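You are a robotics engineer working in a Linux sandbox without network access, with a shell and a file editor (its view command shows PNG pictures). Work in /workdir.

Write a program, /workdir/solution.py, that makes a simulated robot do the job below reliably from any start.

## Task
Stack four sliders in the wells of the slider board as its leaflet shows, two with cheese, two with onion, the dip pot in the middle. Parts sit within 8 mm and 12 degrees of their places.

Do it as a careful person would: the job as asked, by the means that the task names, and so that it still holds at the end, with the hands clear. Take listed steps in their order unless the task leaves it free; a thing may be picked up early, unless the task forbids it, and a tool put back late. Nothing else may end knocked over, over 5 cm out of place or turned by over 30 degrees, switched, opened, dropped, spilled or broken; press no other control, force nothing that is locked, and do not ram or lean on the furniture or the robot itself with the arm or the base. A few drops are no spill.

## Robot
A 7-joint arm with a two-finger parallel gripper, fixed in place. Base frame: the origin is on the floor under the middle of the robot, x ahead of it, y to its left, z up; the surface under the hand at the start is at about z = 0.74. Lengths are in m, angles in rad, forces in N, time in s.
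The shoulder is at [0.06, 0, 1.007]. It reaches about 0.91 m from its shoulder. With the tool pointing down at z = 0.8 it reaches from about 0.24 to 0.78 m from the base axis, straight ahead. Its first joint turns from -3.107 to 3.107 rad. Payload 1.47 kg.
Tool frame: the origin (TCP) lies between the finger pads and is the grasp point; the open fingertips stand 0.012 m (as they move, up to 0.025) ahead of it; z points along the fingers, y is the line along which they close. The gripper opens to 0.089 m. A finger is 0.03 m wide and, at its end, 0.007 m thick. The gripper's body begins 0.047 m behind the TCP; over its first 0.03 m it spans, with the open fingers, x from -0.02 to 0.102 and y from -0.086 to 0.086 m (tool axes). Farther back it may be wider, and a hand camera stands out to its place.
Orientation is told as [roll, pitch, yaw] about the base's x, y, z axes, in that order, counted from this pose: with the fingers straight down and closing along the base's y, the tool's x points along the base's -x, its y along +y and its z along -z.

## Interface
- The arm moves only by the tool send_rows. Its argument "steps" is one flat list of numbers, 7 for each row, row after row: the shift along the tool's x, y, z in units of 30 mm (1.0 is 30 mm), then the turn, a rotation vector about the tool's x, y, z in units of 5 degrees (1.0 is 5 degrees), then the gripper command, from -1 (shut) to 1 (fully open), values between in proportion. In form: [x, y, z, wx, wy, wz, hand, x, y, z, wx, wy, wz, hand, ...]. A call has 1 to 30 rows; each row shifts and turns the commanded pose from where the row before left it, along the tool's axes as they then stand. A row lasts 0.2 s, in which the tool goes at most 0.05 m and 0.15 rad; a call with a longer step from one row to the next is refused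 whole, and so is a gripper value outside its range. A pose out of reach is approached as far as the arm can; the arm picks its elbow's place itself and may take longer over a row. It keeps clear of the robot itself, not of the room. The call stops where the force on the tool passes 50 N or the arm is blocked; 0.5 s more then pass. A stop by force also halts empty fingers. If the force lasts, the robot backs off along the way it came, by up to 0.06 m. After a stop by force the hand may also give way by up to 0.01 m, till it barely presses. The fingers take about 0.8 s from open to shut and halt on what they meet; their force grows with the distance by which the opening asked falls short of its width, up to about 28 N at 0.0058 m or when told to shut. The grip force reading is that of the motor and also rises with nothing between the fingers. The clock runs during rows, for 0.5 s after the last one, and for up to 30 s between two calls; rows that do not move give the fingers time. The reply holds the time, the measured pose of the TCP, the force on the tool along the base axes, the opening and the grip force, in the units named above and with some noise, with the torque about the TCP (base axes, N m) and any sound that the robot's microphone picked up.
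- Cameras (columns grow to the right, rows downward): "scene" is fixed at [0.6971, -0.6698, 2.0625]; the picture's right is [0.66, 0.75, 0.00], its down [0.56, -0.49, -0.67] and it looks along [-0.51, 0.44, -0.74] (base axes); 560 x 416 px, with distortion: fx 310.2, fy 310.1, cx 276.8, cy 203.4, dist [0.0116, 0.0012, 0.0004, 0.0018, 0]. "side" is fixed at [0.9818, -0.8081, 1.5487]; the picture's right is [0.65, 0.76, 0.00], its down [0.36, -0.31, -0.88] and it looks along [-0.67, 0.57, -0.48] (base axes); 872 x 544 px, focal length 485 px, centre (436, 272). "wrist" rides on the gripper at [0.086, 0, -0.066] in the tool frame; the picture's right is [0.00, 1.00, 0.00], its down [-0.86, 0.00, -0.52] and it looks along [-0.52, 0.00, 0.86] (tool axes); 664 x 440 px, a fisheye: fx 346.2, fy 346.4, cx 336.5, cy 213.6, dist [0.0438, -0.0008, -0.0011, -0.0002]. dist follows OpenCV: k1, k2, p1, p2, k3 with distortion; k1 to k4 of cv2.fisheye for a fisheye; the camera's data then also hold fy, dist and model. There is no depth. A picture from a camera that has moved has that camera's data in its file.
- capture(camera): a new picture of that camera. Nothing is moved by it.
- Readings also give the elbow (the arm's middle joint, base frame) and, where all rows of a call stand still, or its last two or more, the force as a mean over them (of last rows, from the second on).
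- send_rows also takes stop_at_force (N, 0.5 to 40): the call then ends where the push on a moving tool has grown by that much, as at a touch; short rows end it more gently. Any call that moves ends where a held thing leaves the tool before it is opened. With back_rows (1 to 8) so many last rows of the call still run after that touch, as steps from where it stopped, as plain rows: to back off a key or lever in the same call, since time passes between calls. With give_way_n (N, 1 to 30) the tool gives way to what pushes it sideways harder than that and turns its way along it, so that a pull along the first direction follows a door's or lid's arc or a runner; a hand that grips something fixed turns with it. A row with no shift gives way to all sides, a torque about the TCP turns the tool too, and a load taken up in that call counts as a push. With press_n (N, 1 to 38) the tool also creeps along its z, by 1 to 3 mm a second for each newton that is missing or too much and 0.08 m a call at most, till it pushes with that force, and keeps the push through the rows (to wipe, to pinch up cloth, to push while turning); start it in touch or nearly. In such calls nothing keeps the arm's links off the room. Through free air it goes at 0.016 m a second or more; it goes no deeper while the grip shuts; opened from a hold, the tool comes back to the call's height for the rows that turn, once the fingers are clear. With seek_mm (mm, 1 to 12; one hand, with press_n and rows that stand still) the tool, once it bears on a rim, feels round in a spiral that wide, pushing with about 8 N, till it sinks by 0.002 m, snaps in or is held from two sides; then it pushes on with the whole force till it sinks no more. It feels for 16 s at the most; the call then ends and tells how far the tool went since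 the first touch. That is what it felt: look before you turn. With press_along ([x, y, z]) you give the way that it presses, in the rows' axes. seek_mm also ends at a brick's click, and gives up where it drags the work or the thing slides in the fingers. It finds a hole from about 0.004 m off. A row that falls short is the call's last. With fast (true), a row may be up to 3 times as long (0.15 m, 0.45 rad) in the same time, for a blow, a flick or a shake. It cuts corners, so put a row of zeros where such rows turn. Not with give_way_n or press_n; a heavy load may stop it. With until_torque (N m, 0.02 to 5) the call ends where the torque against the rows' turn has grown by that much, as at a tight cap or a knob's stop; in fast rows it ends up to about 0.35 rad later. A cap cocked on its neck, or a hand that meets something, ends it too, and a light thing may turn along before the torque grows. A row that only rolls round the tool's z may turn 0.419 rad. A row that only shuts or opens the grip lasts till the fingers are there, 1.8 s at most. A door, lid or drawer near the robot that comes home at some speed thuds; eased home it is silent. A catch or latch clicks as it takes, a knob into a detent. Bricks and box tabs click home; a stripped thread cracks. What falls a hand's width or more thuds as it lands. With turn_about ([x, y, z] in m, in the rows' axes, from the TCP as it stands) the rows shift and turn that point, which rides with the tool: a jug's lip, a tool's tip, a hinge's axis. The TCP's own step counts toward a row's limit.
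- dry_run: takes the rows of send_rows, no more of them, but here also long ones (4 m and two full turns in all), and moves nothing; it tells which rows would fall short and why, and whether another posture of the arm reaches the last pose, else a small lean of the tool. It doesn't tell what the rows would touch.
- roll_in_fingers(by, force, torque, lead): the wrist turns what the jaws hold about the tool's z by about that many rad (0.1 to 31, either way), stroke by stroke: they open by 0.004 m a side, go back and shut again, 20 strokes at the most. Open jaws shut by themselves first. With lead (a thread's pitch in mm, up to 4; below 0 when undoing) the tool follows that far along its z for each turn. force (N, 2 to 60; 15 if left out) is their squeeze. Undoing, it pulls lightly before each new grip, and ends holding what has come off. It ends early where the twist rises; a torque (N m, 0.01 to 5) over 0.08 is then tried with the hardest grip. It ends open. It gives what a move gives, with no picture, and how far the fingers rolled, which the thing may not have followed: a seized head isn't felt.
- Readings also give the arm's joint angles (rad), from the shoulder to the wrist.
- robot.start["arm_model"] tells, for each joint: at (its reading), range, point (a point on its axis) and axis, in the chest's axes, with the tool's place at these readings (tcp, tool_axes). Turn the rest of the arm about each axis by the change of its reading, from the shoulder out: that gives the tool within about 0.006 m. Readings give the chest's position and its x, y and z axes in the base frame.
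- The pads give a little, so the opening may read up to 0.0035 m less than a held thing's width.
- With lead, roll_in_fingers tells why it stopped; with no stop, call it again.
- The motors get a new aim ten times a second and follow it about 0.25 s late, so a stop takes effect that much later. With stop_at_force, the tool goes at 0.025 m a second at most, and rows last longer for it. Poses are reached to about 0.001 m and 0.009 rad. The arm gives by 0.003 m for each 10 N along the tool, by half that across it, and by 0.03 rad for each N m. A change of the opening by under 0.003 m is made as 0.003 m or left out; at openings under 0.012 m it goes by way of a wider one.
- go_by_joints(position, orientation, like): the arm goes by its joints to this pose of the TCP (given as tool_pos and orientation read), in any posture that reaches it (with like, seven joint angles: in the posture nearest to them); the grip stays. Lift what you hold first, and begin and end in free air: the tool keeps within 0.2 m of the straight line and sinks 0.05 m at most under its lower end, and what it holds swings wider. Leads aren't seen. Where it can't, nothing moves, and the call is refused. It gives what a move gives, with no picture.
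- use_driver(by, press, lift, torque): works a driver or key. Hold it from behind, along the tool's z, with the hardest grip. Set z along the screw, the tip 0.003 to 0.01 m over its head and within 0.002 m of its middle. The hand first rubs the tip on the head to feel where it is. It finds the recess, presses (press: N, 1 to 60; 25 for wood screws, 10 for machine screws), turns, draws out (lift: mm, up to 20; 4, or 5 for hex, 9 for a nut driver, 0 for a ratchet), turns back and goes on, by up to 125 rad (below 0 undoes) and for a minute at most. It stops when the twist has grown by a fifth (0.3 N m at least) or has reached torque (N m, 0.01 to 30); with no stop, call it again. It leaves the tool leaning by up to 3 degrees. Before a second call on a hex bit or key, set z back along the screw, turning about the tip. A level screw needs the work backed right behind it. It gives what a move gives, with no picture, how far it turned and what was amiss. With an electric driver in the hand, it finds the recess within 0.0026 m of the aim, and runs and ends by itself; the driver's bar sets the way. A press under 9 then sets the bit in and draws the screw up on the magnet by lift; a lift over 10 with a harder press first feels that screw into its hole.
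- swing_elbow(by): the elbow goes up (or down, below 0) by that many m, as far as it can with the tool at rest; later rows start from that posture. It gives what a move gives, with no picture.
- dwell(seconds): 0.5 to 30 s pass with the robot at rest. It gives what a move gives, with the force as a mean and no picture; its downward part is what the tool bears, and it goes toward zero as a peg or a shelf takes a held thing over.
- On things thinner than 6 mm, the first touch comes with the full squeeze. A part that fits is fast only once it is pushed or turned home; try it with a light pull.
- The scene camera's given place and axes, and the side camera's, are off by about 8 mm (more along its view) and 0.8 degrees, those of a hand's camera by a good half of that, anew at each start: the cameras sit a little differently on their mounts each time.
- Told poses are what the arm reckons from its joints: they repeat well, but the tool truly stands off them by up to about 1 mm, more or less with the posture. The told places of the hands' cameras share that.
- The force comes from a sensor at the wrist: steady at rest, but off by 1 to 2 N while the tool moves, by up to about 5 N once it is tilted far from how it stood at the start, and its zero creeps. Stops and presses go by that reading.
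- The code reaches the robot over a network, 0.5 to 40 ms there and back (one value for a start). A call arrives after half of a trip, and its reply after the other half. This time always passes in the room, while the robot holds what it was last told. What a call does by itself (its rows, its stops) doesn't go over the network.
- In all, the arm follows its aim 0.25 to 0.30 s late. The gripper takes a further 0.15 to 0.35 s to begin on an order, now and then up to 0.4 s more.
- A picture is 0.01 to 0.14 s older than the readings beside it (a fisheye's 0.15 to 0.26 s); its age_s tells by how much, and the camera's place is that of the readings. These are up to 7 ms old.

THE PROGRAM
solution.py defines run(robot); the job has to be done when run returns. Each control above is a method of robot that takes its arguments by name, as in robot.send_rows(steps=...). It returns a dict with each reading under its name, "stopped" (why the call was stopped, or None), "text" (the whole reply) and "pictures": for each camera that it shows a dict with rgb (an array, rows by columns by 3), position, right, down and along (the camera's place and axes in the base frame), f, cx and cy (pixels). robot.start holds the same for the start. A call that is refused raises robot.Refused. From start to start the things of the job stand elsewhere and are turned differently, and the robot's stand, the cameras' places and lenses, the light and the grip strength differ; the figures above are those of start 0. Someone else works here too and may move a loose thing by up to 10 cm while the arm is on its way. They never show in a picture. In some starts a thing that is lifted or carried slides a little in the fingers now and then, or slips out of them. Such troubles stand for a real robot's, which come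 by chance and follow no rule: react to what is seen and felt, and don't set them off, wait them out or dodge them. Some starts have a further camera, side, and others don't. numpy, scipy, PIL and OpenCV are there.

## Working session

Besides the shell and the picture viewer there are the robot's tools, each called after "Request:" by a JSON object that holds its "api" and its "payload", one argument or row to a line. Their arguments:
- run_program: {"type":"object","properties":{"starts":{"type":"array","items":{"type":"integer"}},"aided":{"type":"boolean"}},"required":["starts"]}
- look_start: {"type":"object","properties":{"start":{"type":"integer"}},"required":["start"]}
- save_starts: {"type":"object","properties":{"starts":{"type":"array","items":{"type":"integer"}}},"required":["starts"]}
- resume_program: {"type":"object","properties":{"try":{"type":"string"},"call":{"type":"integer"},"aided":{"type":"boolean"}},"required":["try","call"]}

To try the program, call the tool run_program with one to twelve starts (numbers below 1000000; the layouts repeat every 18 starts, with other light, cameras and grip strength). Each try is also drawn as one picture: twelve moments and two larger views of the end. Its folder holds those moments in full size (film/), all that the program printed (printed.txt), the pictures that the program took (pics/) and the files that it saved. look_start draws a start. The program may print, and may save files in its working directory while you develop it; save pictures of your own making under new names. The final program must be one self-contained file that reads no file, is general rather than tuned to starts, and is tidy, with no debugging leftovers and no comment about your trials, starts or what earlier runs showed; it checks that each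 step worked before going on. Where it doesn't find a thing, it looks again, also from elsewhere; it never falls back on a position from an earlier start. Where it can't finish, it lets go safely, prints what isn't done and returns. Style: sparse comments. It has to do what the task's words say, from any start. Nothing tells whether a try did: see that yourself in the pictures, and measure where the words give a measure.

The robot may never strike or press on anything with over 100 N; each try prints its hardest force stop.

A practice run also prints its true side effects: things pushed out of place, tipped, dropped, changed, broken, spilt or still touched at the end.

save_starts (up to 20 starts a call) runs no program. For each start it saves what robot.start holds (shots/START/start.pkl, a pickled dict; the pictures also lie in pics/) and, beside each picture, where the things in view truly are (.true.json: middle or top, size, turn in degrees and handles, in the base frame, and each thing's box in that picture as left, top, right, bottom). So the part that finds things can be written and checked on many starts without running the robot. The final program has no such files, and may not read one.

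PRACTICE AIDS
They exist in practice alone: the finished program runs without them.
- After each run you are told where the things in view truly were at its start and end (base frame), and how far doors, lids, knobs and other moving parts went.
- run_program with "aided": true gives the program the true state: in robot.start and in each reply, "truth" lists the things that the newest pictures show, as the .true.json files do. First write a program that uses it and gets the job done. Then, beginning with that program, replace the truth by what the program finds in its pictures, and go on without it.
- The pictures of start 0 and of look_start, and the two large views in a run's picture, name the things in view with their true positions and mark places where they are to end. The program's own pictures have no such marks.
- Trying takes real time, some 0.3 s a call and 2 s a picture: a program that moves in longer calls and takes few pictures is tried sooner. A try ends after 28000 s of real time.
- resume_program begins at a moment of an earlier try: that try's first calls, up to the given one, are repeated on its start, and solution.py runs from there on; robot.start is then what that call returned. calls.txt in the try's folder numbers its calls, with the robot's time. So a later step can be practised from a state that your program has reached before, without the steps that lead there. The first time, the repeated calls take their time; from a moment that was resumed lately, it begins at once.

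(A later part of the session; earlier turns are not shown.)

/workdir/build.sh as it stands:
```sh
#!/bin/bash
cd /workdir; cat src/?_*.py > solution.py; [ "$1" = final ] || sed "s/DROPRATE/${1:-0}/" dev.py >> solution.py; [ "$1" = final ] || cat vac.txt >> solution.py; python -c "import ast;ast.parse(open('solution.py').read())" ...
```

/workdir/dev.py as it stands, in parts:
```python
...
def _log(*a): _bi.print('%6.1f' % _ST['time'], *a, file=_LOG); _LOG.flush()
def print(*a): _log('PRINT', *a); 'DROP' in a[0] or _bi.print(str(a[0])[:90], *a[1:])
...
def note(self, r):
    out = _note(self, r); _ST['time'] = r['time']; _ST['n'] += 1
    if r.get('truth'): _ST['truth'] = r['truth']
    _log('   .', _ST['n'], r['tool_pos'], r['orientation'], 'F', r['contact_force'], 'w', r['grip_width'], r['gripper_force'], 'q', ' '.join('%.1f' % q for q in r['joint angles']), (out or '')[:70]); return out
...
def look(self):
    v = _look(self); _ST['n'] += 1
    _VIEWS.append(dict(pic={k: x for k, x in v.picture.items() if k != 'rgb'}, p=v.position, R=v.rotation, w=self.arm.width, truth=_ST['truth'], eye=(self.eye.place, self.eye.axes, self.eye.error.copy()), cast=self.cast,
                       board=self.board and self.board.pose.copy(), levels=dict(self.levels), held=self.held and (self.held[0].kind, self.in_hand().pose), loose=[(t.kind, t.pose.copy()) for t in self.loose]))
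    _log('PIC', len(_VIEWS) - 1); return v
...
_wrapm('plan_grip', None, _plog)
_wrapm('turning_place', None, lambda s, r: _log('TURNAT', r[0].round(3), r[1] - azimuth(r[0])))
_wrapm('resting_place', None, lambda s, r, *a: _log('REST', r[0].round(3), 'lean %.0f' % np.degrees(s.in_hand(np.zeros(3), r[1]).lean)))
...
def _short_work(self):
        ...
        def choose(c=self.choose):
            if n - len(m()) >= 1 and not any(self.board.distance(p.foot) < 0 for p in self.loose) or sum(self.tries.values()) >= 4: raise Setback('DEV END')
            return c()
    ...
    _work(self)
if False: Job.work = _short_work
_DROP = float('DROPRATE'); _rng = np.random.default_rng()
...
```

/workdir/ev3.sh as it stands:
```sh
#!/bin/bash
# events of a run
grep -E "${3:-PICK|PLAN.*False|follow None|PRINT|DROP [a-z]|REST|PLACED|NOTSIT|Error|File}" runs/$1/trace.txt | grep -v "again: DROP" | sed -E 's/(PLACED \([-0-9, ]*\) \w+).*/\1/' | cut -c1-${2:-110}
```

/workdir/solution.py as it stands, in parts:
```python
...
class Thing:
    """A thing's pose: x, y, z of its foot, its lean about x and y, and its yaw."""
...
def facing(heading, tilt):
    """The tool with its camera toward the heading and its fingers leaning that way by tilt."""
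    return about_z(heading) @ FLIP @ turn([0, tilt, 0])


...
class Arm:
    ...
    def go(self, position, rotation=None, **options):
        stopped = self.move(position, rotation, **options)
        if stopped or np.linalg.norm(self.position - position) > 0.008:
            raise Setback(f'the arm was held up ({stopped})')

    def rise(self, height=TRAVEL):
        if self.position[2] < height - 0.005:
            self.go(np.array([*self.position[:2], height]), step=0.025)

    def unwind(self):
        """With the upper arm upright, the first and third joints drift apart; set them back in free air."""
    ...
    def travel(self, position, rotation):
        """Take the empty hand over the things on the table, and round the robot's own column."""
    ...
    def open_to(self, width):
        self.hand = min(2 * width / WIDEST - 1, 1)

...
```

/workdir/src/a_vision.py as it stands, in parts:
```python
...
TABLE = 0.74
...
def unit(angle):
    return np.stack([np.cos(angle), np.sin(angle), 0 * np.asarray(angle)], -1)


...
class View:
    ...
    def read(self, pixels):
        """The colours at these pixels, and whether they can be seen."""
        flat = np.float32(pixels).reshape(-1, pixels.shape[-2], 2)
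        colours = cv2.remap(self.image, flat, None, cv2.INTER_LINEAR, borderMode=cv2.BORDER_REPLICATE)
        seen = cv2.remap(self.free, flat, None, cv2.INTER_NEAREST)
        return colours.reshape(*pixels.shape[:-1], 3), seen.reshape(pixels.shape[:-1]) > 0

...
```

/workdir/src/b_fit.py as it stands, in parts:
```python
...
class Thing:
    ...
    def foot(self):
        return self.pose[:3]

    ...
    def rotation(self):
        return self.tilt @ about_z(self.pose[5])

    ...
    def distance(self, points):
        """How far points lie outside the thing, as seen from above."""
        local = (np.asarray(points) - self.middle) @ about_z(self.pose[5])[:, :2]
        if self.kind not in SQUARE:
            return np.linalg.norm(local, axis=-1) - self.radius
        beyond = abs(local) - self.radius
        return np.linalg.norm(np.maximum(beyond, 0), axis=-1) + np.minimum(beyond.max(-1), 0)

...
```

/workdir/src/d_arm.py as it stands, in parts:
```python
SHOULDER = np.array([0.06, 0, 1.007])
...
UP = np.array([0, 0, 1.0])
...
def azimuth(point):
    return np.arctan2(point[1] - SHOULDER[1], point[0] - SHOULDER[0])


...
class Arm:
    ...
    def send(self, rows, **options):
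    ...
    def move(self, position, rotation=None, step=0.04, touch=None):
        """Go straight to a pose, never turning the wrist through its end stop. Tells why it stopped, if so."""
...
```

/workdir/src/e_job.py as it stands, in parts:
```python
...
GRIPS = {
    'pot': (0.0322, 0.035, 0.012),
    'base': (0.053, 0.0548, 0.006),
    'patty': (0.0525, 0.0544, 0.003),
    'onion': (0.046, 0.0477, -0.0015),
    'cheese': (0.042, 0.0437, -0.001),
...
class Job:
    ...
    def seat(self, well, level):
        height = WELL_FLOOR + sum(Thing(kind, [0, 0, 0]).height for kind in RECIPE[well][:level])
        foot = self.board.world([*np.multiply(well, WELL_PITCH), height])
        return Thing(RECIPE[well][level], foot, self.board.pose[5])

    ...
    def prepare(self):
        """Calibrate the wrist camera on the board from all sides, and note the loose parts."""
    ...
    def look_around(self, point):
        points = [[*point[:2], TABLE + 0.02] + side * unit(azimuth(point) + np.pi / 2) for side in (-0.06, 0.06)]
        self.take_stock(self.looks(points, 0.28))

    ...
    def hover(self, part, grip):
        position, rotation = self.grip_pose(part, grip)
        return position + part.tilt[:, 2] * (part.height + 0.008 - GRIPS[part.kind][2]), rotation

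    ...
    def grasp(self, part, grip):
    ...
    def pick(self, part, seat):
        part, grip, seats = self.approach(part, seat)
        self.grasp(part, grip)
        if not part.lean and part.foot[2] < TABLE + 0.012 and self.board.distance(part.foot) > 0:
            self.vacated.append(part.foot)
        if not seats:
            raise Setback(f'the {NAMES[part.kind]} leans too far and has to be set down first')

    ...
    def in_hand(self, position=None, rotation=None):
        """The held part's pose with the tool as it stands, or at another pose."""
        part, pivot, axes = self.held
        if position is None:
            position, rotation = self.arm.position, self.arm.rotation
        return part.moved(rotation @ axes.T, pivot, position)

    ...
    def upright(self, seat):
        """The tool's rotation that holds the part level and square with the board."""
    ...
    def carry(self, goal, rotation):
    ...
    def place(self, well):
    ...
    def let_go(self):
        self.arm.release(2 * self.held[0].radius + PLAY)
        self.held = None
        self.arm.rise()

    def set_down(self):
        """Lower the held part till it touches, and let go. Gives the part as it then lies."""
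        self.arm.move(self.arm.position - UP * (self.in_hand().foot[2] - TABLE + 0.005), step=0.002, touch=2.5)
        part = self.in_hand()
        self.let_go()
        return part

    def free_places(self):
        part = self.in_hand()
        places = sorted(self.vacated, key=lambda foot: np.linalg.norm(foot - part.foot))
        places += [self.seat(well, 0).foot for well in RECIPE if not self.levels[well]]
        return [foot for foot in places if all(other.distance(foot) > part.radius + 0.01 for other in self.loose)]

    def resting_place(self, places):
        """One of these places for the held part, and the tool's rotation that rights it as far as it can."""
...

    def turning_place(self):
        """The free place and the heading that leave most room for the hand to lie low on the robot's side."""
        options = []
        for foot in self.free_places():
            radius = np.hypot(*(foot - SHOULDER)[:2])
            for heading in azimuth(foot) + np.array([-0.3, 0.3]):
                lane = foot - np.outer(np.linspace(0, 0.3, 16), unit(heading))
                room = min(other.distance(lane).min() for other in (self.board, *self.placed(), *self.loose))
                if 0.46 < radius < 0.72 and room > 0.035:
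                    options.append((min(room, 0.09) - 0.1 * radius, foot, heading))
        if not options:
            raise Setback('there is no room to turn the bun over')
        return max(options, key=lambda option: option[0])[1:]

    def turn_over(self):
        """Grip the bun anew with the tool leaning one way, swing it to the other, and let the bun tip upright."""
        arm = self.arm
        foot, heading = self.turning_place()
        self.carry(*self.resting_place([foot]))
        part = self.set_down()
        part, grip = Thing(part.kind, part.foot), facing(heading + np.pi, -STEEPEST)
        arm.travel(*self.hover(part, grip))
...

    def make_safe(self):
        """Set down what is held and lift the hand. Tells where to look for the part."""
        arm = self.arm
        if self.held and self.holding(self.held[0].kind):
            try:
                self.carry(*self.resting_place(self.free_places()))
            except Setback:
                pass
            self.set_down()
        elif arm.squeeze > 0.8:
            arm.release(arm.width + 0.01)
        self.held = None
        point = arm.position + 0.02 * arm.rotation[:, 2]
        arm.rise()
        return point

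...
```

```bash
cd /workdir; ./ev3.sh 041_start0 130 'RESUME|STOCK|PICK|PRINT|PLACED|NOTSIT|TURN|REST|LETGO'
```

```text
 822.3 RESUME {(0, 0): 1, (1, 1): 3, (1, -1): 3, (-1, 1): 3, (-1, -1): 3}
 860.6 STOCK top [165.7, 567.5, 739.9] lean 0.0 sup 0.97 ERR [-1.3, -0.5, -3.6] tilt 0
 860.6 STOCK top [262.7, 659.0, 740.4] lean 0.0 sup 0.97 ERR [-0.3, -1.0, -3.1] tilt 0
 860.6 STOCK upturned top [406.7, 659.2, 740.1] lean 0.0 sup 0.87
 860.6 STOCK top [245.8, 382.5, 736.2] lean 0.0 sup 0.97 ERR [-1.2, -0.5, -3.3] tilt 0
 860.6 PICK top [262.7, 659.0, 740.4] lean 0.0 sup 0.97 ERR [-0.3, -1.0, -3.1] tilt 0
 888.6 PRINT Trying again: the bun top slipped out of the fingers.
 899.2 STOCK top [245.8, 382.5, 736.2] lean 0.0 sup 0.97 ERR [-1.2, -0.5, -3.3] tilt 0
 899.2 STOCK top [259.6, 659.4, 739.1] lean 0.0 sup 0.98 ERR [-0.4, -0.6, -4.4] tilt 0
 899.2 STOCK upturned top [408.2, 658.4, 740.3] lean 0.0 sup 0.91
 899.2 STOCK top [167.0, 567.5, 739.7] lean 0.0 sup 0.97 ERR [-1.0, -1.5, -3.8] tilt 0
 903.4 PICK top [259.6, 659.4, 739.1] lean 0.0 sup 0.98 ERR [-0.4, -0.6, -4.4] tilt 0
 932.5 LETGO top [539.8, 523.1, 785.2] lean 0.3 sup 0.83 ERR [-2.2, -1.8, -3.3] tilt 0
 936.1 PLACED (1, -1) top
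 938.5 PICK top [167.0, 567.5, 739.7] lean 0.0 sup 0.97 ERR [-1.0, -1.5, -3.8] tilt 0
 964.5 LETGO top [467.6, 598.1, 785.6] lean 0.2 sup 0.88 ERR [-1.4, -2.0, -2.9] tilt 0
 967.9 PLACED (1, 1) top
 970.2 PICK top [245.8, 382.5, 736.2] lean 0.0 sup 0.97 ERR [-1.2, -0.5, -3.3] tilt 0
 994.8 LETGO top [464.8, 451.0, 784.5] lean 0.1 sup 0.92 ERR [-1.2, -2.0, -2.0] tilt 0
 998.2 PLACED (-1, -1) top
1000.8 PICK upturned top [408.2, 658.4, 740.3] lean 0.0 sup 0.91
1014.9 TURNAT [0.474 0.268 0.744] -0.3
1014.9 REST [0.474 0.268 0.744] lean 0
1030.6 LETGO upturned top [474.4, 267.6, 742.6] lean 0.4 sup 0.88
1070.2 PRINT Trying again: the arm was held up (None).
1070.2 REST [0.474 0.268 0.744] lean 43
1096.6 LETGO upturned top [476.4, 270.7, 754.3] lean 42.9 sup 0.00
1111.0 STOCK upturned top [475.1, 269.9, 740.4] lean 0.0 sup 0.88
1114.8 PICK upturned top [475.1, 269.9, 740.4] lean 0.0 sup 0.88
1128.9 TURNAT [0.474 0.268 0.744] -0.3
1128.9 REST [0.474 0.268 0.744] lean 0
1134.7 LETGO upturned top [474.6, 268.4, 741.5] lean 0.1 sup 0.90
1167.4 PRINT Trying again: the arm was held up (None).
1167.4 REST [0.474 0.268 0.744] lean 42
1193.9 LETGO upturned top [478.9, 269.4, 752.9] lean 42.9 sup 0.00
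1207.8 STOCK upturned top [480.3, 268.3, 740.0] lean 0.0 sup 0.85
1212.2 PICK upturned top [480.3, 268.3, 740.0] lean 0.0 sup 0.85
1228.9 TURNAT [0.474 0.268 0.744] -0.3
1228.9 REST [0.474 0.268 0.744] lean 0
1235.4 LETGO upturned top [474.3, 268.4, 741.2] lean 0.1 sup 0.90
1269.7 PRINT Trying again: the arm was held up (None).
1269.7 REST [0.474 0.268 0.744] lean 43
1296.3 LETGO upturned top [477.1, 270.9, 752.6] lean 42.9 sup 0.00
1312.5 STOCK upturned top [475.4, 269.7, 740.1] lean 0.0 sup 0.86
1316.7 PICK upturned top [475.4, 269.7, 740.1] lean 0.0 sup 0.86
1331.1 TURNAT [0.474 0.268 0.744] -0.3
1331.1 REST [0.474 0.268 0.744] lean 0
1336.9 LETGO upturned top [475.1, 267.8, 741.1] lean 0.1 sup 0.90
1359.0 PRINT Trying again: the arm was held up (stopped in row 5: the held thing left the tool; the commanded pose is now the meas
1371.9 STOCK upturned top [476.2, 270.5, 740.1] lean 0.0 sup 0.87
1376.5 PICK upturned top [476.2, 270.5, 740.1] lean 0.0 sup 0.87
1393.5 TURNAT [0.474 0.268 0.744] -0.3
1393.5 REST [0.474 0.268 0.744] lean 0
1400.1 LETGO upturned top [474.3, 268.7, 741.4] lean 0.3 sup 0.91
1433.1 PRINT Trying again: the arm was held up (None).
1433.1 REST [0.474 0.268 0.744] lean 43
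1459.9 LETGO upturned top [476.3, 270.4, 751.4] lean 42.6 sup 0.00
1475.0 STOCK upturned top [474.5, 269.3, 740.4] lean 0.0 sup 0.87
1479.5 PICK upturned top [474.5, 269.3, 740.4] lean 0.0 sup 0.87
1496.8 TURNAT [0.474 0.268 0.742] -0.3
1496.8 REST [0.474 0.268 0.742] lean 0
1503.1 LETGO upturned top [474.5, 267.4, 741.1] lean 0.1 sup 0.88
1535.2 PRINT Trying again: the arm was held up (None).
1535.2 REST [0.474 0.268 0.744] lean 42
1561.7 LETGO upturned top [477.3, 270.4, 752.8] lean 42.5 sup 0.00
1576.2 STOCK upturned top [479.1, 269.5, 740.3] lean 0.0 sup 0.88
1580.5 PICK upturned top [479.1, 269.5, 740.3] lean 0.0 sup 0.88
1598.0 TURNAT [0.474 0.268 0.742] -0.3
1598.0 REST [0.474 0.268 0.742] lean 0
1604.2 LETGO upturned top [474.2, 268.6, 741.1] lean 0.3 sup 0.88
1625.8 PRINT Trying again: the arm was held up (stopped in row 5: the held thing left the tool; the commanded pose is now the meas
1638.7 STOCK upturned top [475.6, 268.5, 740.6] lean 0.0 sup 0.85
1643.0 PICK upturned top [475.6, 268.5, 740.6] lean 0.0 sup 0.85
1658.2 TURNAT [0.474 0.268 0.742] -0.3
1658.2 REST [0.474 0.268 0.742] lean 0
1664.4 LETGO upturned top [474.6, 267.8, 740.9] lean 0.2 sup 0.88
1701.8 LETGO upturned top [505.1, 282.5, 799.5] lean 106.1 sup 0.00
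1716.6 STOCK upturned top [533.8, 296.6, 739.9] lean 0.0 sup 0.90
1720.6 PICK upturned top [533.8, 296.6, 739.9] lean 0.0 sup 0.90
1736.9 TURNAT [0.474 0.268 0.742] -0.3
1736.9 REST [0.474 0.268 0.742] lean 0
1741.7 LETGO upturned top [474.5, 267.9, 741.6] lean 0.4 sup 0.94
1779.0 LETGO upturned top [505.7, 282.0, 798.8] lean 106.4 sup 0.00
1794.9 STOCK upturned top [548.8, 293.2, 741.1] lean 0.0 sup 0.94
1798.9 PICK upturned top [548.8, 293.2, 741.1] lean 0.0 sup 0.94
1813.7 TURNAT [0.474 0.268 0.742] -0.3
1813.7 REST [0.474 0.268 0.742] lean 0
1818.8 LETGO upturned top [473.7, 268.3, 741.3] lean 0.3 sup 0.91
1854.2 LETGO upturned top [506.2, 285.2, 799.4] lean 105.9 sup 0.00
1868.7 STOCK upturned top [543.6, 301.4, 740.3] lean 0.0 sup 0.93
1873.0 PRINT Stopping: the upturned bun could not be placed.
1873.0 PRINT Not done: 1 x bun top
```

```bash
cd /workdir; awk '$1>1029 && $1<1071' runs/041_start0/trace.txt | grep -v "^.*follow" | cut -c1-200 | sed -E 's/ +/ /g'; echo; awk '$1>1345 && $1<1360' runs/041_start0/trace.txt | cut -c1-200 | sed -E 's/ +/ /g' | tail -5; echo;  awk '$1>1680 && $1<1706' runs/041_start0/trace.txt | cut -c1-200 | sed -E 's/ +/ /g' | tail -9
```

```text
1030.6 . 146 [0.4748, 0.2675, 0.7787] [-0.003, 0.209, -2.569] F [-0.5, -0.3, -0.5] w 0.0549 3.8 q 0.8 0.3 -0.2 2.3 0.2 0.3 -0.2 stopped in row 15: the force on the tool changed by as much as was as
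1030.6 LETGO upturned top [474.4, 267.6, 742.6] lean 0.4 sup 0.88
1032.0 . 147 [0.474, 0.2684, 0.7782] [-0.003, 0.209, -2.569] F [-0.3, -0.8, -0.6] w 0.0704 0.1 q 0.8 0.3 -0.2 2.3 0.2 0.3 -0.2 
1033.0 . 148 [0.474, 0.2684, 0.7782] [-0.003, 0.211, -2.569] F [-0.3, -0.8, -0.8] w 0.0704 0.1 q 0.8 0.3 -0.2 2.3 0.2 0.3 -0.2 
1034.5 . 149 [0.4737, 0.269, 0.8802] [-0.003, 0.213, -2.569] F [-0.3, -0.5, -0.3] w 0.0704 0.0 q 0.9 0.1 -0.3 2.3 0.0 0.6 -0.0 
1040.7 . 150 [0.4675, 0.266, 0.8789] [-0.005, -0.682, 0.279] F [-0.2, -0.5, -1.0] w 0.0704 0.1 q 0.7 0.0 -0.2 2.5 -1.6 0.1 -1.4 
1044.5 . 151 [0.4688, 0.2672, 0.8017] [-0.004, -0.681, 0.277] F [-0.4, -0.3, -0.8] w 0.0704 0.0 q 0.8 0.2 -0.2 2.3 -2.2 0.2 -0.7 
1045.2 . 152 [0.468, 0.2665, 0.8019] [-0.004, -0.681, 0.277] F [-0.1, -0.2, -0.7] w 0.0704 0.1 q 0.8 0.2 -0.2 2.3 -2.2 0.2 -0.7 
1047.4 . 153 [0.4681, 0.2656, 0.7804] [-0.004, -0.681, 0.277] F [-0.4, -0.7, -0.9] w 0.0704 0.1 q 0.7 0.3 -0.2 2.3 -2.3 0.2 -0.5 
1049.4 . 154 [0.4681, 0.2656, 0.7805] [-0.004, -0.681, 0.277] F [-0.7, -0.5, -0.4] w 0.0539 10.2 q 0.7 0.3 -0.2 2.3 -2.3 0.2 -0.6 
1050.4 . 155 [0.468, 0.2659, 0.7806] [-0.003, -0.681, 0.269] F [-0.4, -0.3, -0.9] w 0.0533 21.1 q 0.7 0.3 -0.2 2.3 -2.3 0.2 -0.6 
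1051.4 . 156 [0.468, 0.2657, 0.7807] [-0.003, -0.681, 0.271] F [-0.1, -0.5, -1.3] w 0.0573 0.0 q 0.7 0.3 -0.2 2.3 -2.3 0.2 -0.6 
1052.4 . 157 [0.4679, 0.2656, 0.7809] [-0.003, -0.681, 0.271] F [-0.4, -0.5, -0.8] w 0.0533 18.4 q 0.7 0.3 -0.2 2.3 -2.3 0.2 -0.6 
1053.4 . 158 [0.4683, 0.2662, 0.7808] [-0.003, -0.681, 0.271] F [-0.2, -0.3, -1.1] w 0.0564 2.2 q 0.7 0.3 -0.2 2.3 -2.3 0.2 -0.6 
1054.5 . 159 [0.4682, 0.2662, 0.781] [-0.003, -0.681, 0.271] F [-0.4, -0.3, -0.6] w 0.0527 22.6 q 0.7 0.3 -0.2 2.3 -2.3 0.2 -0.6 
1055.5 . 160 [0.4682, 0.2661, 0.7808] [-0.003, -0.681, 0.271] F [-0.2, -0.3, -1.0] w 0.0542 3.5 q 0.7 0.3 -0.2 2.3 -2.3 0.2 -0.6 
1056.5 . 161 [0.4682, 0.2661, 0.7809] [-0.003, -0.681, 0.271] F [-0.2, -0.6, -1.1] w 0.0542 3.8 q 0.7 0.3 -0.2 2.3 -2.3 0.2 -0.6 
1057.5 . 162 [0.4682, 0.2661, 0.7809] [-0.003, -0.681, 0.271] F [-0.3, -0.4, -0.8] w 0.0542 3.0 q 0.7 0.3 -0.2 2.3 -2.3 0.2 -0.6 
1059.0 . 163 [0.4685, 0.2657, 0.8794] [0.0, -0.677, 0.272] F [-0.4, -0.2, -0.9] w 0.0542 2.9 q 0.8 0.0 -0.3 2.5 -1.6 0.1 -1.4 
1065.6 . 164 [0.4688, 0.2659, 0.8799] [-0.007, 0.86, -2.208] F [-0.3, -0.6, -0.8] w 0.0542 3.7 q 0.7 -0.0 -0.1 2.5 2.1 0.3 -2.3 
1069.3 . 165 [0.4685, 0.2661, 0.8801] [0.0, 1.182, -2.725] F [-0.4, -0.6, -1.0] w 0.0542 3.4 q -0.8 -0.9 1.7 2.6 3.1 0.5 -2.0 
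1070.2 . 166 [0.4689, 0.2654, 0.8747] [0.004, 1.182, -2.721] F [-0.2, -0.6, -1.2] w 0.0542 3.3 q -0.8 -1.0 1.7 2.6 3.1 0.6 -2.0 
1070.2 PRINT Trying again: the arm was held up (None).
1070.2 REST [0.474 0.268 0.744] lean 43

1355.3 . 301 [0.4687, 0.2665, 0.7789] [0.002, -0.68, 0.271] F [-0.6, -0.6, -1.0] w 0.0552 4.9 q 0.4 0.3 0.2 2.3 -2.2 0.3 -0.7 
1356.3 . 302 [0.4687, 0.2665, 0.7789] [0.002, -0.68, 0.271] F [-0.8, -0.4, -1.1] w 0.0549 5.7 q 0.4 0.3 0.2 2.3 -2.2 0.3 -0.7 
1357.3 . 303 [0.4688, 0.2666, 0.7789] [0.002, -0.68, 0.271] F [-0.5, -0.6, -1.0] w 0.0549 5.8 q 0.4 0.3 0.2 2.3 -2.2 0.3 -0.7 
1359.0 . 304 [0.468, 0.266, 0.8798] [0.0, -0.68, 0.271] F [-0.4, -0.7, -1.2] w 0.0521 0.0 q 0.4 0.0 0.1 2.5 -1.6 0.1 -1.4 stopped in row 5: the held thing left the tool; the commanded pose is 
1359.0 PRINT Trying again: the arm was held up (stopped in row 5: the held thing left the tool; the commanded pose is now the measured one).

1687.5 . 471 [0.4686, 0.2654, 0.8794] [-0.004, -0.681, 0.276] F [-1.1, -0.6, -0.9] w 0.0542 2.9 q 0.3 0.0 0.2 2.5 -1.6 0.1 -1.4 
1694.3 . 472 [0.4679, 0.2661, 0.8798] [0.005, 0.855, -2.206] F [-0.8, -1.0, -0.6] w 0.0542 3.3 q 0.2 -0.0 0.4 2.5 2.1 0.3 -2.3 
1697.9 . 473 [0.4689, 0.2667, 0.8799] [0.011, 1.171, -2.702] F [-1.4, -0.4, -1.0] w 0.0539 2.7 q -0.8 -1.0 1.7 2.6 3.0 0.5 -2.0 
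1701.8 . 474 [0.4701, 0.2668, 0.795] [0.011, 1.171, -2.703] F [-1.4, -0.5, -0.9] w 0.0539 2.9 q -0.7 -1.8 2.0 2.5 3.1 0.7 -1.1 
1701.8 LETGO upturned top [505.1, 282.5, 799.5] lean 106.1 sup 0.00
1703.2 . 475 [0.4701, 0.2668, 0.7949] [0.013, 1.171, -2.702] F [-1.2, -0.5, -0.8] w 0.0701 0.1 q -0.7 -1.8 2.0 2.5 3.1 0.7 -1.1 
1704.2 . 476 [0.4701, 0.2668, 0.795] [0.013, 1.171, -2.702] F [-1.0, -0.3, -0.4] w 0.0701 0.0 q -0.7 -1.8 2.0 2.5 3.1 0.7 -1.1 
1705.6 . 477 [0.4701, 0.2663, 0.88] [0.013, 1.169, -2.703] F [-0.9, -0.7, -0.9] w 0.0701 0.0 q -0.7 -1.7 1.8 2.6 2.8 0.7 -1.1 
1705.6 UNWIND [-0.703, -1.688, 1.782, 2.639, 2.763, 0.74, -1.089]
```

```bash
cd /workdir; cp -r src bak/src_041; python - <<'E'
def sub(f,a,b,n=1):
    s=open(f).read(); assert s.count(a)==n,(f,a,s.count(a)); open(f,'w').write(s.replace(a,b))
d,e='src/d_arm.py','src/e_job.py'
s=open(e).read()
i,j=s.index('    def turning_place'),s.index('    def make_safe')
s=s[:i]+'''    def turning_place(self):
        """The ends of the roomiest lane through a free place."""
        lanes = [foot + np.outer(np.linspace(0.035, -0.035, 8), unit(self.board.pose[5])) for foot in self.free_places()]
        return max(lanes, key=lambda lane: min(other.distance(lane).min() for other in (self.board, *self.loose))
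                   - np.hypot(*(lane[0] - SHOULDER)[:2]) * 0.3)[[0, -1]]

    def turn_over(self):
        """Roll the held bun over between the fingers, by drawing it lightly along the table."""
        arm = self.arm
        start, end = self.turning_place()
        self.carry(start, self.upright(self.seat((0, 0), 0)))
        arm.move(arm.position - UP * (self.in_hand().foot[2] - TABLE + 0.005), step=0.002, touch=2.5)
        for k in range(5):
            rows = [[*arm.rotation.T @ (end - start) / 70 / 0.03, 0, 0, 0, arm.hand]] * 14
            print(arm.send(rows, press_n=3, press_along=(-UP @ arm.rotation).tolist()))
            self.look()
        arm.aim = arm.position
        self.let_go()
        self.look_around(end)

'''+s[j:]
open(e,'w').write(s)
sub('dev.py',"_log('TURNAT', r[0].round(3), r[1] - azimuth(r[0]))","_log('TURNAT', r[0].round(3), r[1].round(3))")
sub('dev.py',"if False: Job.work","if True: Job.work")
sub('dev.py',"sum(self.tries.values()) >= 4","sum(self.tries.values()) >= 2")
E
./build.sh; grep -n capture runs/041_start0/calls.txt | grep -E " (99[0-9]|100[0-9])\."
```

```text
1265 solution.py
739:739 991.3 s capture
747:747 1000.8 s capture
750:750 1004.0 s capture
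753:753 1009.0 s capture
```

Request:
{"api": "resume_program", "payload": {
  "try": "041_start0",
  "call": 747,
  "aided": true
}}

```text
start 0: the program crashed; ended at 1078 s after 50 calls; force stops 0; side effects: sl crown3 is still touched; picture: runs/042_start0/film.png
truly, at the start (base frame, m): slider board middle [0.455, 0.466, 0.748], turned -46.0 degrees; dip pot middle [0.524, 0.59, 0.755], turned -137.0 degrees; bun base middle [0.215, 0.48, 0.752], turned 138.0 degrees; grilled patty middle [0.417, 0.209, 0.751], turned 136.0 degrees; cheese square middle [0.477, 0.151, 0.751], turned -44.0 degrees; bun top middle [0.167, 0.568, 0.756], turned -107.0 degrees; bun base middle [0.271, 0.542, 0.752], turned -152.0 degrees; grilled patty middle [0.475, 0.269, 0.751], turned 171.0 degrees; cheese square middle [0.535, 0.21, 0.751], turned -38.0 degrees; bun top middle [0.247, 0.383, 0.752], turned 52.0 degrees; bun base middle [0.326, 0.604, 0.752], turned -82.0 degrees; grilled patty middle [0.344, 0.345, 0.747], turned -94.0 degrees; onion slice middle [0.593, 0.269, 0.752], turned -32.0 degrees; bun top middle [0.263, 0.66, 0.756], turned -122.0 degrees; bun base middle [0.381, 0.665, 0.752], turned -12.0 degrees; grilled patty middle [0.597, 0.381, 0.751], turned -51.0 degrees
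truly, at the end (base frame, m): slider board middle [0.466, 0.525, 0.748], turned -46.0 degrees; dip pot middle [0.466, 0.524, 0.767], turned -147.0 degrees; bun base middle [0.393, 0.527, 0.76], turned 110.0 degrees; grilled patty middle [0.466, 0.453, 0.775], turned 135.0 degrees; cheese square middle [0.393, 0.526, 0.784], turned -46.0 degrees; bun top middle [0.469, 0.6, 0.801], turned -143.0 degrees; bun base middle [0.467, 0.599, 0.76], turned 130.0 degrees; grilled patty middle [0.539, 0.524, 0.775], turned -177.0 degrees; cheese square middle [0.464, 0.45, 0.784], turned -46.0 degrees; bun top middle [0.466, 0.453, 0.799], turned 32.0 degrees; bun base middle [0.466, 0.452, 0.76], turned -89.0 degrees; grilled patty middle [0.467, 0.598, 0.775], turned -100.0 degrees; onion slice middle [0.539, 0.524, 0.785], turned -14.0 degrees; bun top middle [0.542, 0.525, 0.801], turned 152.0 degrees; bun base middle [0.539, 0.525, 0.76], turned -32.0 degrees; grilled patty middle [0.391, 0.525, 0.775], turned 28.0 degrees
Traceback (most recent call last):
  File "solution.py", line 1221, in run
    try: _run(robot)
         ~~~~^^^^^^^
  File "solution.py", line 1141, in run
    job.work()
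    ~~~~~~~~^^
  File "solution.py", line 1246, in _short_work
    _work(self)
    ~~~~~^^^^^^
  File "solution.py", line 1129, in work
    self.turn_over()
    ~~~~~~~~~~~~~~^^
  File "solution.py", line 1045, in turn_over
    print(arm.send(rows, press_n=3, press_along=(-UP @ arm.rotation).tolist()))
    ~~~~~^^^^^^^^^^^^^^^^^^^^^^^^^^^^^^^^^^^^^^^^^^^^^^^^^^^^^^^^^^^^^^^^^^^^^^
  File "solution.py", line 1160, in print
    def print(*a): _log('PRINT', *a); 'DROP' in a[0] or _bi.print(str(a[0])[:90], *a[1:])
                                      ^^^^^^^^^^^^^^
TypeError: argument of type 'NoneType' is not iterable
```

```bash
cd /workdir; ./ev3.sh 042_start0 130 'RESUME|STOCK|PICK|PRINT|PLACED|NOTSIT|TURN|REST|LETGO'; grep -A32 -m1 TURNAT runs/042_start0/trace.txt | sed -E 's/ +/ /g; s/ q .*//' | cut -c1-120
```

```text
1000.8 RESUME {(0, 0): 1, (1, 1): 4, (1, -1): 4, (-1, 1): 3, (-1, -1): 4}
1039.7 STOCK upturned top [408.0, 658.6, 740.6] lean 0.0 sup 0.86
1039.7 PICK upturned top [408.0, 658.6, 740.6] lean 0.0 sup 0.86
1058.5 TURNAT [0.502 0.175 0.749] [0.452 0.126 0.749]
1077.9 PRINT None
    def print(*a): _log('PRINT', *a); 'DROP' in a[0] or _bi.print(str(a[0])[:90], *a[1:])
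1058.5 TURNAT [0.502 0.175 0.749] [0.452 0.126 0.749]
1060.3 . 46 [0.4085, 0.6584, 0.8624] [-0.002, 0.211, -1.665] F [-0.3, -0.9, -1.2] w 0.0552 4.4
1064.9 . 47 [0.5039, 0.1745, 0.8616] [-0.011, 0.213, -2.369] F [-0.4, -0.4, -0.8] w 0.0552 4.2
1071.5 . 48 [0.5041, 0.1756, 0.8031] [-0.009, 0.213, -2.367] F [-0.1, -1.2, -0.8] w 0.0552 4.2
1074.5 . 49 [0.5038, 0.1762, 0.7823] [-0.009, 0.213, -2.367] F [-0.2, -0.5, -0.8] w 0.0552 4.3
1077.9 . 50 [0.4952, 0.1663, 0.7815] [-0.007, 0.216, -2.367] F [0.0, 0.3, 2.8] w 0.0552 4.7
1077.9 PRINT None
1077.9 Traceback (most recent call last):
 File "solution.py", line 1221, in run
 try: _run(robot)
 ~~~~^^^^^^^
 File "solution.py", line 1141, in run
 job.work()
 ~~~~~~~~^^
 File "solution.py", line 1246, in _short_work
 _work(self)
 ~~~~~^^^^^^
 File "solution.py", line 1129, in work
 self.turn_over()
 ~~~~~~~~~~~~~~^^
 File "solution.py", line 1045, in turn_over
 print(arm.send(rows, press_n=3, press_along=(-UP @ arm.rotation).tolist()))
 ~~~~~^^^^^^^^^^^^^^^^^^^^^^^^^^^^^^^^^^^^^^^^^^^^^^^^^^^^^^^^^^^^^^^^^^^^^^
 File "solution.py", line 1160, in print
 def print(*a): _log('PRINT', *a); 'DROP' in a[0] or _bi.print(str(a[0])[:90], *a[1:])
 ^^^^^^^^^^^^^^
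TypeError: argument of type 'NoneType' is not iterable

1077.9 CPU 2.721423338
```

```bash
cd /workdir; sed -i "s/'DROP' in a\[0\] or/'DROP' in str(a[0]) or/" dev.py; sed -i 's/            print(arm.send(rows, press_n=3, press_along=(-UP @ arm.rotation).tolist()))/            arm.send(rows, press_n=3, press_along=(-UP @ arm.rotation).tolist())/; s/- np.hypot(\*(lane\[0\] - SHOULDER)\[:2\]) \* 0.3)/- np.hypot(*(lane[0] - SHOULDER)[:2]) * 0.3 - 20 * lane[0, 2])/' src/e_job.py; ./build.sh
```

```text
1265 solution.py
```

Request:
{"api": "resume_program", "payload": {
  "try": "041_start0",
  "call": 747,
  "aided": true
}}

```text
start 0: the program ran to its end; ended at 1163 s after 117 calls; force stops 0; side effects: sl crown3 on the floor; picture: runs/043_start0/film.png
truly, at the start (base frame, m): slider board middle [0.455, 0.466, 0.748], turned -46.0 degrees; dip pot middle [0.524, 0.59, 0.755], turned -137.0 degrees; bun base middle [0.215, 0.48, 0.752], turned 138.0 degrees; grilled patty middle [0.417, 0.209, 0.751], turned 136.0 degrees; cheese square middle [0.477, 0.151, 0.751], turned -44.0 degrees; bun top middle [0.167, 0.568, 0.756], turned -107.0 degrees; bun base middle [0.271, 0.542, 0.752], turned -152.0 degrees; grilled patty middle [0.475, 0.269, 0.751], turned 171.0 degrees; cheese square middle [0.535, 0.21, 0.751], turned -38.0 degrees; bun top middle [0.247, 0.383, 0.752], turned 52.0 degrees; bun base middle [0.326, 0.604, 0.752], turned -82.0 degrees; grilled patty middle [0.344, 0.345, 0.747], turned -94.0 degrees; onion slice middle [0.593, 0.269, 0.752], turned -32.0 degrees; bun top middle [0.263, 0.66, 0.756], turned -122.0 degrees; bun base middle [0.381, 0.665, 0.752], turned -12.0 degrees; grilled patty middle [0.597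, 0.381, 0.751], turned -51.0 degrees
truly, at the end (base frame, m): slider board middle [0.466, 0.525, 0.748], turned -46.0 degrees; dip pot middle [0.466, 0.524, 0.767], turned -147.0 degrees; bun base middle [0.393, 0.527, 0.76], turned 110.0 degrees; grilled patty middle [0.466, 0.453, 0.775], turned 135.0 degrees; cheese square middle [0.393, 0.526, 0.784], turned -46.0 degrees; bun top middle [0.469, 0.6, 0.801], turned -143.0 degrees; bun base middle [0.467, 0.599, 0.76], turned 130.0 degrees; grilled patty middle [0.539, 0.524, 0.775], turned -177.0 degrees; cheese square middle [0.464, 0.45, 0.784], turned -46.0 degrees; bun top middle [0.466, 0.453, 0.799], turned 32.0 degrees; bun base middle [0.466, 0.452, 0.76], turned -89.0 degrees; grilled patty middle [0.467, 0.598, 0.775], turned -100.0 degrees; bun top middle [0.542, 0.525, 0.801], turned 152.0 degrees; bun base middle [0.539, 0.525, 0.76], turned -32.0 degrees; grilled patty middle [0.391, 0.525, 0.775], turned 28.0 degrees; bun top middle [0.068, 0.249, 0.012], turned -34.0 degrees
Stopping: DEV END.
Not done: 1 x bun top
```

```bash
cd /workdir; ./ev3.sh 043_start0 130 'RESUME|STOCK|PICK|PRINT|PLACED|NOTSIT|TURN|REST|LETGO'; grep -A22 -m1 TURNAT runs/043_start0/trace.txt | sed -E 's/ +/ /g; s/ q .*//' | cut -c1-120
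```

```text
1000.8 RESUME {(0, 0): 1, (1, 1): 4, (1, -1): 4, (-1, 1): 3, (-1, -1): 4}
1037.8 STOCK upturned top [408.3, 658.8, 739.8] lean 0.0 sup 0.86
1037.8 PICK upturned top [408.3, 658.8, 739.8] lean 0.0 sup 0.86
1054.8 TURNAT [0.271 0.407 0.741] [0.221 0.359 0.741]
1092.2 LETGO upturned top [220.7, 358.1, 733.6] lean 0.3 sup 0.87
1103.8 STOCK upturned top [221.4, 358.1, 736.7] lean 0.0 sup 0.93
1108.5 PICK upturned top [221.4, 358.1, 736.7] lean 0.0 sup 0.93
1123.6 TURNAT [0.246 0.382 0.737] [0.196 0.333 0.737]
1150.4 LETGO upturned top [195.8, 333.4, 735.8] lean 0.2 sup 0.90
1162.8 PRINT Stopping: DEV END.
1162.8 PRINT Not done: 1 x bun top
1054.8 TURNAT [0.271 0.407 0.741] [0.221 0.359 0.741]
1056.7 . 45 [0.4082, 0.6583, 0.8626] [0.0, 0.209, -1.665] F [-0.4, -0.8, -1.1] w 0.0552 4.9
1059.7 . 46 [0.2721, 0.4073, 0.8629] [-0.004, 0.213, -2.37] F [0.0, -0.8, -0.9] w 0.0552 4.0
1066.2 . 47 [0.2724, 0.4074, 0.8043] [-0.002, 0.209, -2.37] F [-0.2, -0.8, -1.0] w 0.0552 4.8
1070.0 . 48 [0.2726, 0.4078, 0.7743] [-0.004, 0.211, -2.37] F [-0.5, -0.5, -0.8] w 0.0552 4.2
1073.4 . 49 [0.2621, 0.3991, 0.7723] [-0.003, 0.215, -2.37] F [0.8, -0.1, 2.5] w 0.0552 3.8
1074.4 . 50 [0.2622, 0.399, 0.7723] [-0.005, 0.215, -2.368] F [-0.3, 0.0, 2.9] w 0.0552 3.7
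1074.4 PIC 13
1077.8 . 52 [0.2521, 0.3888, 0.7717] [-0.005, 0.215, -2.37] F [0.1, 0.3, 3.2] w 0.0552 4.4
1078.8 . 53 [0.2521, 0.3887, 0.7717] [-0.005, 0.215, -2.37] F [0.0, 0.5, 3.1] w 0.0552 4.1
1078.8 PIC 14
1082.2 . 55 [0.2418, 0.378, 0.7711] [-0.003, 0.213, -2.369] F [0.2, 0.2, 1.9] w 0.0552 3.7
1083.3 . 56 [0.2418, 0.3779, 0.7711] [-0.004, 0.212, -2.37] F [0.0, 0.0, 2.3] w 0.0552 4.1
1083.3 PIC 15
1086.7 . 58 [0.2319, 0.3689, 0.7706] [-0.004, 0.212, -2.37] F [1.0, 0.2, 2.7] w 0.0552 4.3
1087.7 . 59 [0.2315, 0.3686, 0.7705] [-0.004, 0.212, -2.37] F [0.6, 0.4, 2.4] w 0.0552 4.2
1087.7 PIC 16
1091.1 . 61 [0.2216, 0.3584, 0.77] [-0.004, 0.213, -2.368] F [0.5, -0.2, 2.9] w 0.0552 4.2
1092.2 . 62 [0.2215, 0.3584, 0.77] [-0.004, 0.211, -2.368] F [0.2, 0.1, 2.7] w 0.0552 4.1
1092.2 PIC 17
1092.2 LETGO upturned top [220.7, 358.1, 733.6] lean 0.3 sup 0.87
1093.6 . 64 [0.2213, 0.358, 0.7689] [-0.004, 0.211, -2.368] F [-0.4, -0.5, -0.7] w 0.0704 0.0
1094.6 . 65 [0.2213, 0.3581, 0.769] [-0.004, 0.211, -2.368] F [-0.4, -0.6, -0.8] w 0.0704 0.0
```

```bash
cd /workdir; cp bak/src_041/e_job.py src/e_job.py; python - <<'E'
def sub(f,a,b,n=1):
    s=open(f).read(); assert s.count(a)==n,(f,a,s.count(a)); open(f,'w').write(s.replace(a,b))
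sub('dev.py',"_log('TURNAT', r[0].round(3), r[1].round(3))","_log('TURNAT', r[0].round(3), r[1] - azimuth(r[0]))")
E
./build.sh; cat >> solution.py <<'E'
def _truth(job, p):
    job.look_t = job.arm.note(job.robot.capture(camera='scene'))
    T=[x for x in _ST['truth'] if x['name']=='bun top']; x=min(T,key=lambda x:np.linalg.norm(x['centre']-p)); _log('TRUTH',x['centre'],x['tilt']); return x
Job.look_t=None
def _exp(self):
    arm=self.arm; self.prepare()
    part=min([p for p in self.loose if p.kind=='top'],key=lambda p:np.linalg.norm(p.foot-[0.246,0.383,0.74])); self.loose.remove(part)
    foot=np.array([0.474,0.268,0.741]); az=azimuth(foot)
    arm.open_to(0.07)
    for t in (0.95,0.85):
        R=facing(az+np.pi-0.3,-t); arm.travel(foot+UP*0.14,R); arm.go(foot+UP*0.075,R)
        arm.move(foot+UP*0.02,R,step=0.002,touch=2); _log('TOUCH',t,arm.position); arm.rise(); arm.unwind()
    for low,high,h in ((0.68,1.0,0.035),(0.75,1.2,0.05),(0.68,1.0,0.035),(0.75,1.3,0.065)):
        self.pick(part,self.seat((-1,1),3))
        self.carry(*self.resting_place([foot]))
        part=self.set_down(); _truth(self,foot)
        part,grip=Thing(part.kind,part.foot),facing(az+np.pi-0.3,-low)
        if part.kind=='top': GRIPS['top']=(0.053,0.0548,0.002); low=0.5; grip=facing(az+np.pi-0.3,-low)
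        arm.travel(*self.hover(part,grip)); arm.go(*self.hover(part,grip),step=0.005,touch=4)
        self.grasp(part,grip); _truth(self,foot)
        arm.rise(); arm.unwind(); _truth(self,arm.position)
        arm.go(foot+UP*0.2,facing(az,0)); arm.go(foot+UP*0.2,facing(az,high))
        arm.go(np.array([*foot[:2],TABLE+h]),step=0.005,touch=3); _truth(self,arm.position)
        self.let_go(); x=_truth(self,foot)
        arm.go(foot+UP*0.2,facing(az,0))
        self.look_around(foot)
        part=min(self.loose,key=lambda p:np.linalg.norm(p.foot-x['centre'])); self.loose.remove(part)
Job.work=_exp
E
grep -n capture runs/041_start0/calls.txt | grep -E " (90[0-9])\."; grep -c . runs/041_start0/calls.txt
```

```text
1275 solution.py
678:678 903.5 s capture
681:681 908.9 s capture
1184
```

Request:
{"api": "resume_program", "payload": {
  "try": "037_start0",
  "call": 615,
  "aided": true
}}

```text
start 0: the program crashed; ended at 936 s after 64 calls; force stops 0; side effects: none; picture: runs/044_start0/film.png
truly, at the start (base frame, m): slider board middle [0.455, 0.466, 0.748], turned -46.0 degrees; dip pot middle [0.524, 0.59, 0.755], turned -137.0 degrees; bun base middle [0.215, 0.48, 0.752], turned 138.0 degrees; grilled patty middle [0.417, 0.209, 0.751], turned 136.0 degrees; cheese square middle [0.477, 0.151, 0.751], turned -44.0 degrees; bun top middle [0.167, 0.568, 0.756], turned -107.0 degrees; bun base middle [0.271, 0.542, 0.752], turned -152.0 degrees; grilled patty middle [0.475, 0.269, 0.751], turned 171.0 degrees; cheese square middle [0.535, 0.21, 0.751], turned -38.0 degrees; bun top middle [0.247, 0.383, 0.752], turned 52.0 degrees; bun base middle [0.326, 0.604, 0.752], turned -82.0 degrees; grilled patty middle [0.344, 0.345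, 0.747], turned -94.0 degrees; onion slice middle [0.593, 0.269, 0.752], turned -32.0 degrees; bun top middle [0.263, 0.66, 0.756], turned -122.0 degrees; bun base middle [0.381, 0.665, 0.752], turned -12.0 degrees; grilled patty middle [0.597, 0.381, 0.751], turned -51.0 degrees
truly, at the end (base frame, m): slider board middle [0.466, 0.525, 0.748], turned -46.0 degrees; dip pot middle [0.466, 0.524, 0.767], turned -147.0 degrees; bun base middle [0.393, 0.527, 0.76], turned 110.0 degrees; grilled patty middle [0.466, 0.453, 0.775], turned 135.0 degrees; cheese square middle [0.393, 0.526, 0.784], turned -46.0 degrees; bun top middle [0.167, 0.568, 0.756], turned -107.0 degrees; bun base middle [0.467, 0.599, 0.76], turned 130.0 degrees; grilled patty middle [0.539, 0.524, 0.775], turned -177.0 degrees; cheese square middle [0.464, 0.45, 0.784], turned -46.0 degrees; bun top middle [0.476, 0.27, 0.756], turned 21.0 degrees; bun base middle [0.466, 0.452, 0.76], turned -89.0 degrees; grilled patty middle [0.467, 0.598, 0.775], turned -100.0 degrees; onion slice middle [0.539, 0.524, 0.785], turned -14.0 degrees; bun top middle [0.263, 0.66, 0.756], turned -122.0 degrees; bun base middle [0.539, 0.525, 0.76], turned -32.0 degrees; grilled patty middle [0.391, 0.525, 0.775], turned 28.0 degrees
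Traceback (most recent call last):
  File "solution.py", line 1231, in run
    try: _run(robot)
         ~~~~^^^^^^^
  File "solution.py", line 1151, in run
    job.work()
    ~~~~~~~~^^
  File "solution.py", line 1291, in _exp
    part=self.set_down(); _truth(self,foot)
                          ~~~~~~^^^^^^^^^^^
  File "solution.py", line 1277, in _truth
    job.look_t = job.arm.note(job.robot.capture(camera='scene'))
                 ~~~~~~~~~~~~^^^^^^^^^^^^^^^^^^^^^^^^^^^^^^^^^^^
  File "solution.py", line 1182, in note
    out = _note(self, r); _ST['time'] = r['time']; _ST['n'] += 1
  File "solution.py", line 532, in note
    self.position = np.array(reply['tool_pos'], float)
                             ~~~~~^^^^^^^^^^^^
KeyError: 'tool_pos'
```

```bash
cd /workdir; ./ev3.sh 044_start0 150 'TOUCH|TRUTH|PICK|PRINT|LETGO'; grep -B1 -E "TOUCH|LETGO.*sup 0.00" runs/044_start0/trace.txt | grep " \. " | sed -E 's/ +/ /g' | cut -c1-170
```

```text
 879.2 TOUCH 0.95 [0.4729 0.2674 0.7795]
 901.4 TOUCH 0.85 [0.4744 0.2678 0.7692]
 909.9 PICK top [246.2, 382.9, 736.5] lean 0.0 sup 0.98 ERR [-0.8, -0.1, -3.0] tilt 0
 931.4 LETGO top [474.4, 268.4, 740.8] lean 0.0 sup 0.94 ERR [-2.6, -0.6, -2.7] tilt 0
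 879.2 . 38 [0.4729, 0.2674, 0.7795] [0.007, -0.948, 0.267] F [0.2, -0.5, -0.7] w 0.0704 0.1 q 1.2 0.4 -0.5 2.4 -2.6 0.5 -0.0 stopped in row 21: the force on the tool cha
 901.4 . 44 [0.4744, 0.2678, 0.7692] [-0.009, -0.854, 0.284] F [0.1, -0.6, -0.3] w 0.0704 0.1 q 0.5 0.3 0.1 2.4 -2.5 0.5 -0.4 stopped in row 26: the force on the tool cha
```

```bash
cd /workdir; python - <<'E'
s=open('solution.py').read()
s=s.replace("job.look_t = job.arm.note(job.robot.capture(camera='scene'))","_ST['truth']=job.robot.capture(camera='scene')['truth']")
s=s.replace("for t in (0.95,0.85):","for t in ():").replace("((0.68,1.0,0.035),(0.75,1.2,0.05),(0.68,1.0,0.035),(0.75,1.3,0.065))","((0.68,1.1,0.035),(0.82,1.15,0.04),(0.68,1.1,0.035),(0.82,1.25,0.055))").replace("low=0.5;","low=0.6;")
open('solution.py','w').write(s)
E
```

```text
(no output)
```

Request:
{"api": "resume_program", "payload": {
  "try": "037_start0",
  "call": 615,
  "aided": true
}}

```text
start 0: the program ran to its end; ended at 1089 s after 161 calls; force stops 0; side effects: none; picture: runs/045_start0/film.png
truly, at the start (base frame, m): slider board middle [0.455, 0.466, 0.748], turned -46.0 degrees; dip pot middle [0.524, 0.59, 0.755], turned -137.0 degrees; bun base middle [0.215, 0.48, 0.752], turned 138.0 degrees; grilled patty middle [0.417, 0.209, 0.751], turned 136.0 degrees; cheese square middle [0.477, 0.151, 0.751], turned -44.0 degrees; bun top middle [0.167, 0.568, 0.756], turned -107.0 degrees; bun base middle [0.271, 0.542, 0.752], turned -152.0 degrees; grilled patty middle [0.475, 0.269, 0.751], turned 171.0 degrees; cheese square middle [0.535, 0.21, 0.751], turned -38.0 degrees; bun top middle [0.247, 0.383, 0.752], turned 52.0 degrees; bun base middle [0.326, 0.604, 0.752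], turned -82.0 degrees; grilled patty middle [0.344, 0.345, 0.747], turned -94.0 degrees; onion slice middle [0.593, 0.269, 0.752], turned -32.0 degrees; bun top middle [0.263, 0.66, 0.756], turned -122.0 degrees; bun base middle [0.381, 0.665, 0.752], turned -12.0 degrees; grilled patty middle [0.597, 0.381, 0.751], turned -51.0 degrees
truly, at the end (base frame, m): slider board middle [0.466, 0.525, 0.748], turned -46.0 degrees; dip pot middle [0.466, 0.524, 0.767], turned -147.0 degrees; bun base middle [0.393, 0.527, 0.76], turned 110.0 degrees; grilled patty middle [0.466, 0.453, 0.775], turned 135.0 degrees; cheese square middle [0.393, 0.526, 0.784], turned -46.0 degrees; bun top middle [0.167, 0.568, 0.756], turned -107.0 degrees; bun base middle [0.467, 0.599, 0.76], turned 130.0 degrees; grilled patty middle [0.539, 0.524, 0.775], turned -177.0 degrees; cheese square middle [0.464, 0.45, 0.784], turned -46.0 degrees; bun top middle [0.472, 0.267, 0.756], turned -178.0 degrees; bun base middle [0.466, 0.452, 0.76], turned -89.0 degrees; grilled patty middle [0.467, 0.598, 0.775], turned -100.0 degrees; onion slice middle [0.539, 0.524, 0.785], turned -14.0 degrees; bun top middle [0.263, 0.66, 0.756], turned -122.0 degrees; bun base middle [0.539, 0.525, 0.76], turned -32.0 degrees; grilled patty middle [0.391, 0.525, 0.775], turned 28.0 degrees
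Stopping: the arm was held up (stopped in row 4: the force on the tool changed by as much 
Not done: 4 x bun top
```

```bash
cd /workdir; ./ev3.sh 045_start0 100 'TOUCH|TRUTH|PICK|PRINT'; grep -B2 -E "LETGO.*sup 0.00" runs/045_start0/trace.txt | grep " \. " | sed -E 's/ +/ /g' | cut -c1-170
```

```text
 862.0 PICK top [246.2, 383.3, 736.8] lean 0.0 sup 0.97 ERR [-0.8, 0.3, -2.7] tilt 0
 890.3 TRUTH [0.472, 0.276, 0.756] 0
 906.5 TRUTH [0.474, 0.27, 0.756] 0
 915.8 TRUTH [0.397, 0.222, 0.992] 34
 928.9 TRUTH [0.487, 0.277, 0.771] 98
 932.6 TRUTH [0.45, 0.251, 0.756] 180
 939.8 PICK upturned top [449.2, 250.8, 739.2] lean 0.0 sup 0.85
 962.7 TRUTH [0.475, 0.269, 0.756] 180
 979.4 TRUTH [0.476, 0.268, 0.756] 180
 988.2 TRUTH [0.402, 0.223, 0.985] 133
 999.6 TRUTH [0.495, 0.28, 0.777] 67
1003.4 TRUTH [0.472, 0.264, 0.756] 0
1010.6 PICK top [470.7, 264.2, 740.9] lean 0.0 sup 0.97 ERR [-1.3, 0.2, -2.6] tilt 0
1035.3 TRUTH [0.477, 0.269, 0.756] 0
1051.4 TRUTH [0.478, 0.269, 0.756] 0
1059.9 TRUTH [0.397, 0.22, 0.991] 35
1071.6 PRINT Stopping: the arm was held up (stopped in row 4: the force on the tool changed by as mu
1088.7 PRINT Not done: 4 x bun top
 928.9 . 63 [0.4735, 0.2687, 0.774] [-0.005, 1.099, -2.568] F [0.0, -0.5, -0.5] w 0.0549 6.1 q 0.7 0.8 -0.1 2.6 -0.0 -1.4 0.1 
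 999.6 . 102 [0.4747, 0.2677, 0.7786] [-0.002, 1.152, -2.571] F [-0.5, -0.4, -1.2] w 0.0552 6.1 q 0.6 0.9 0.0 2.6 -0.0 -1.4 -0.0 
1082.0 . 144 [0.4608, 0.26, 0.8052] [-0.003, 0.078, -2.571] F [-0.3, -0.6, -0.8] w 0.0549 5.3 q 0.7 0.2 -0.1 2.3 0.1 0.5 -0.0 
1085.1 . 145 [0.4612, 0.2599, 0.7856] [-0.003, 0.08, -2.571] F [-0.4, -0.6, -0.4] w 0.0542 5.5 q 0.7 0.3 -0.1 2.3 0.1 0.5 -0.0 stopped in row 13: the force on the tool ch
```

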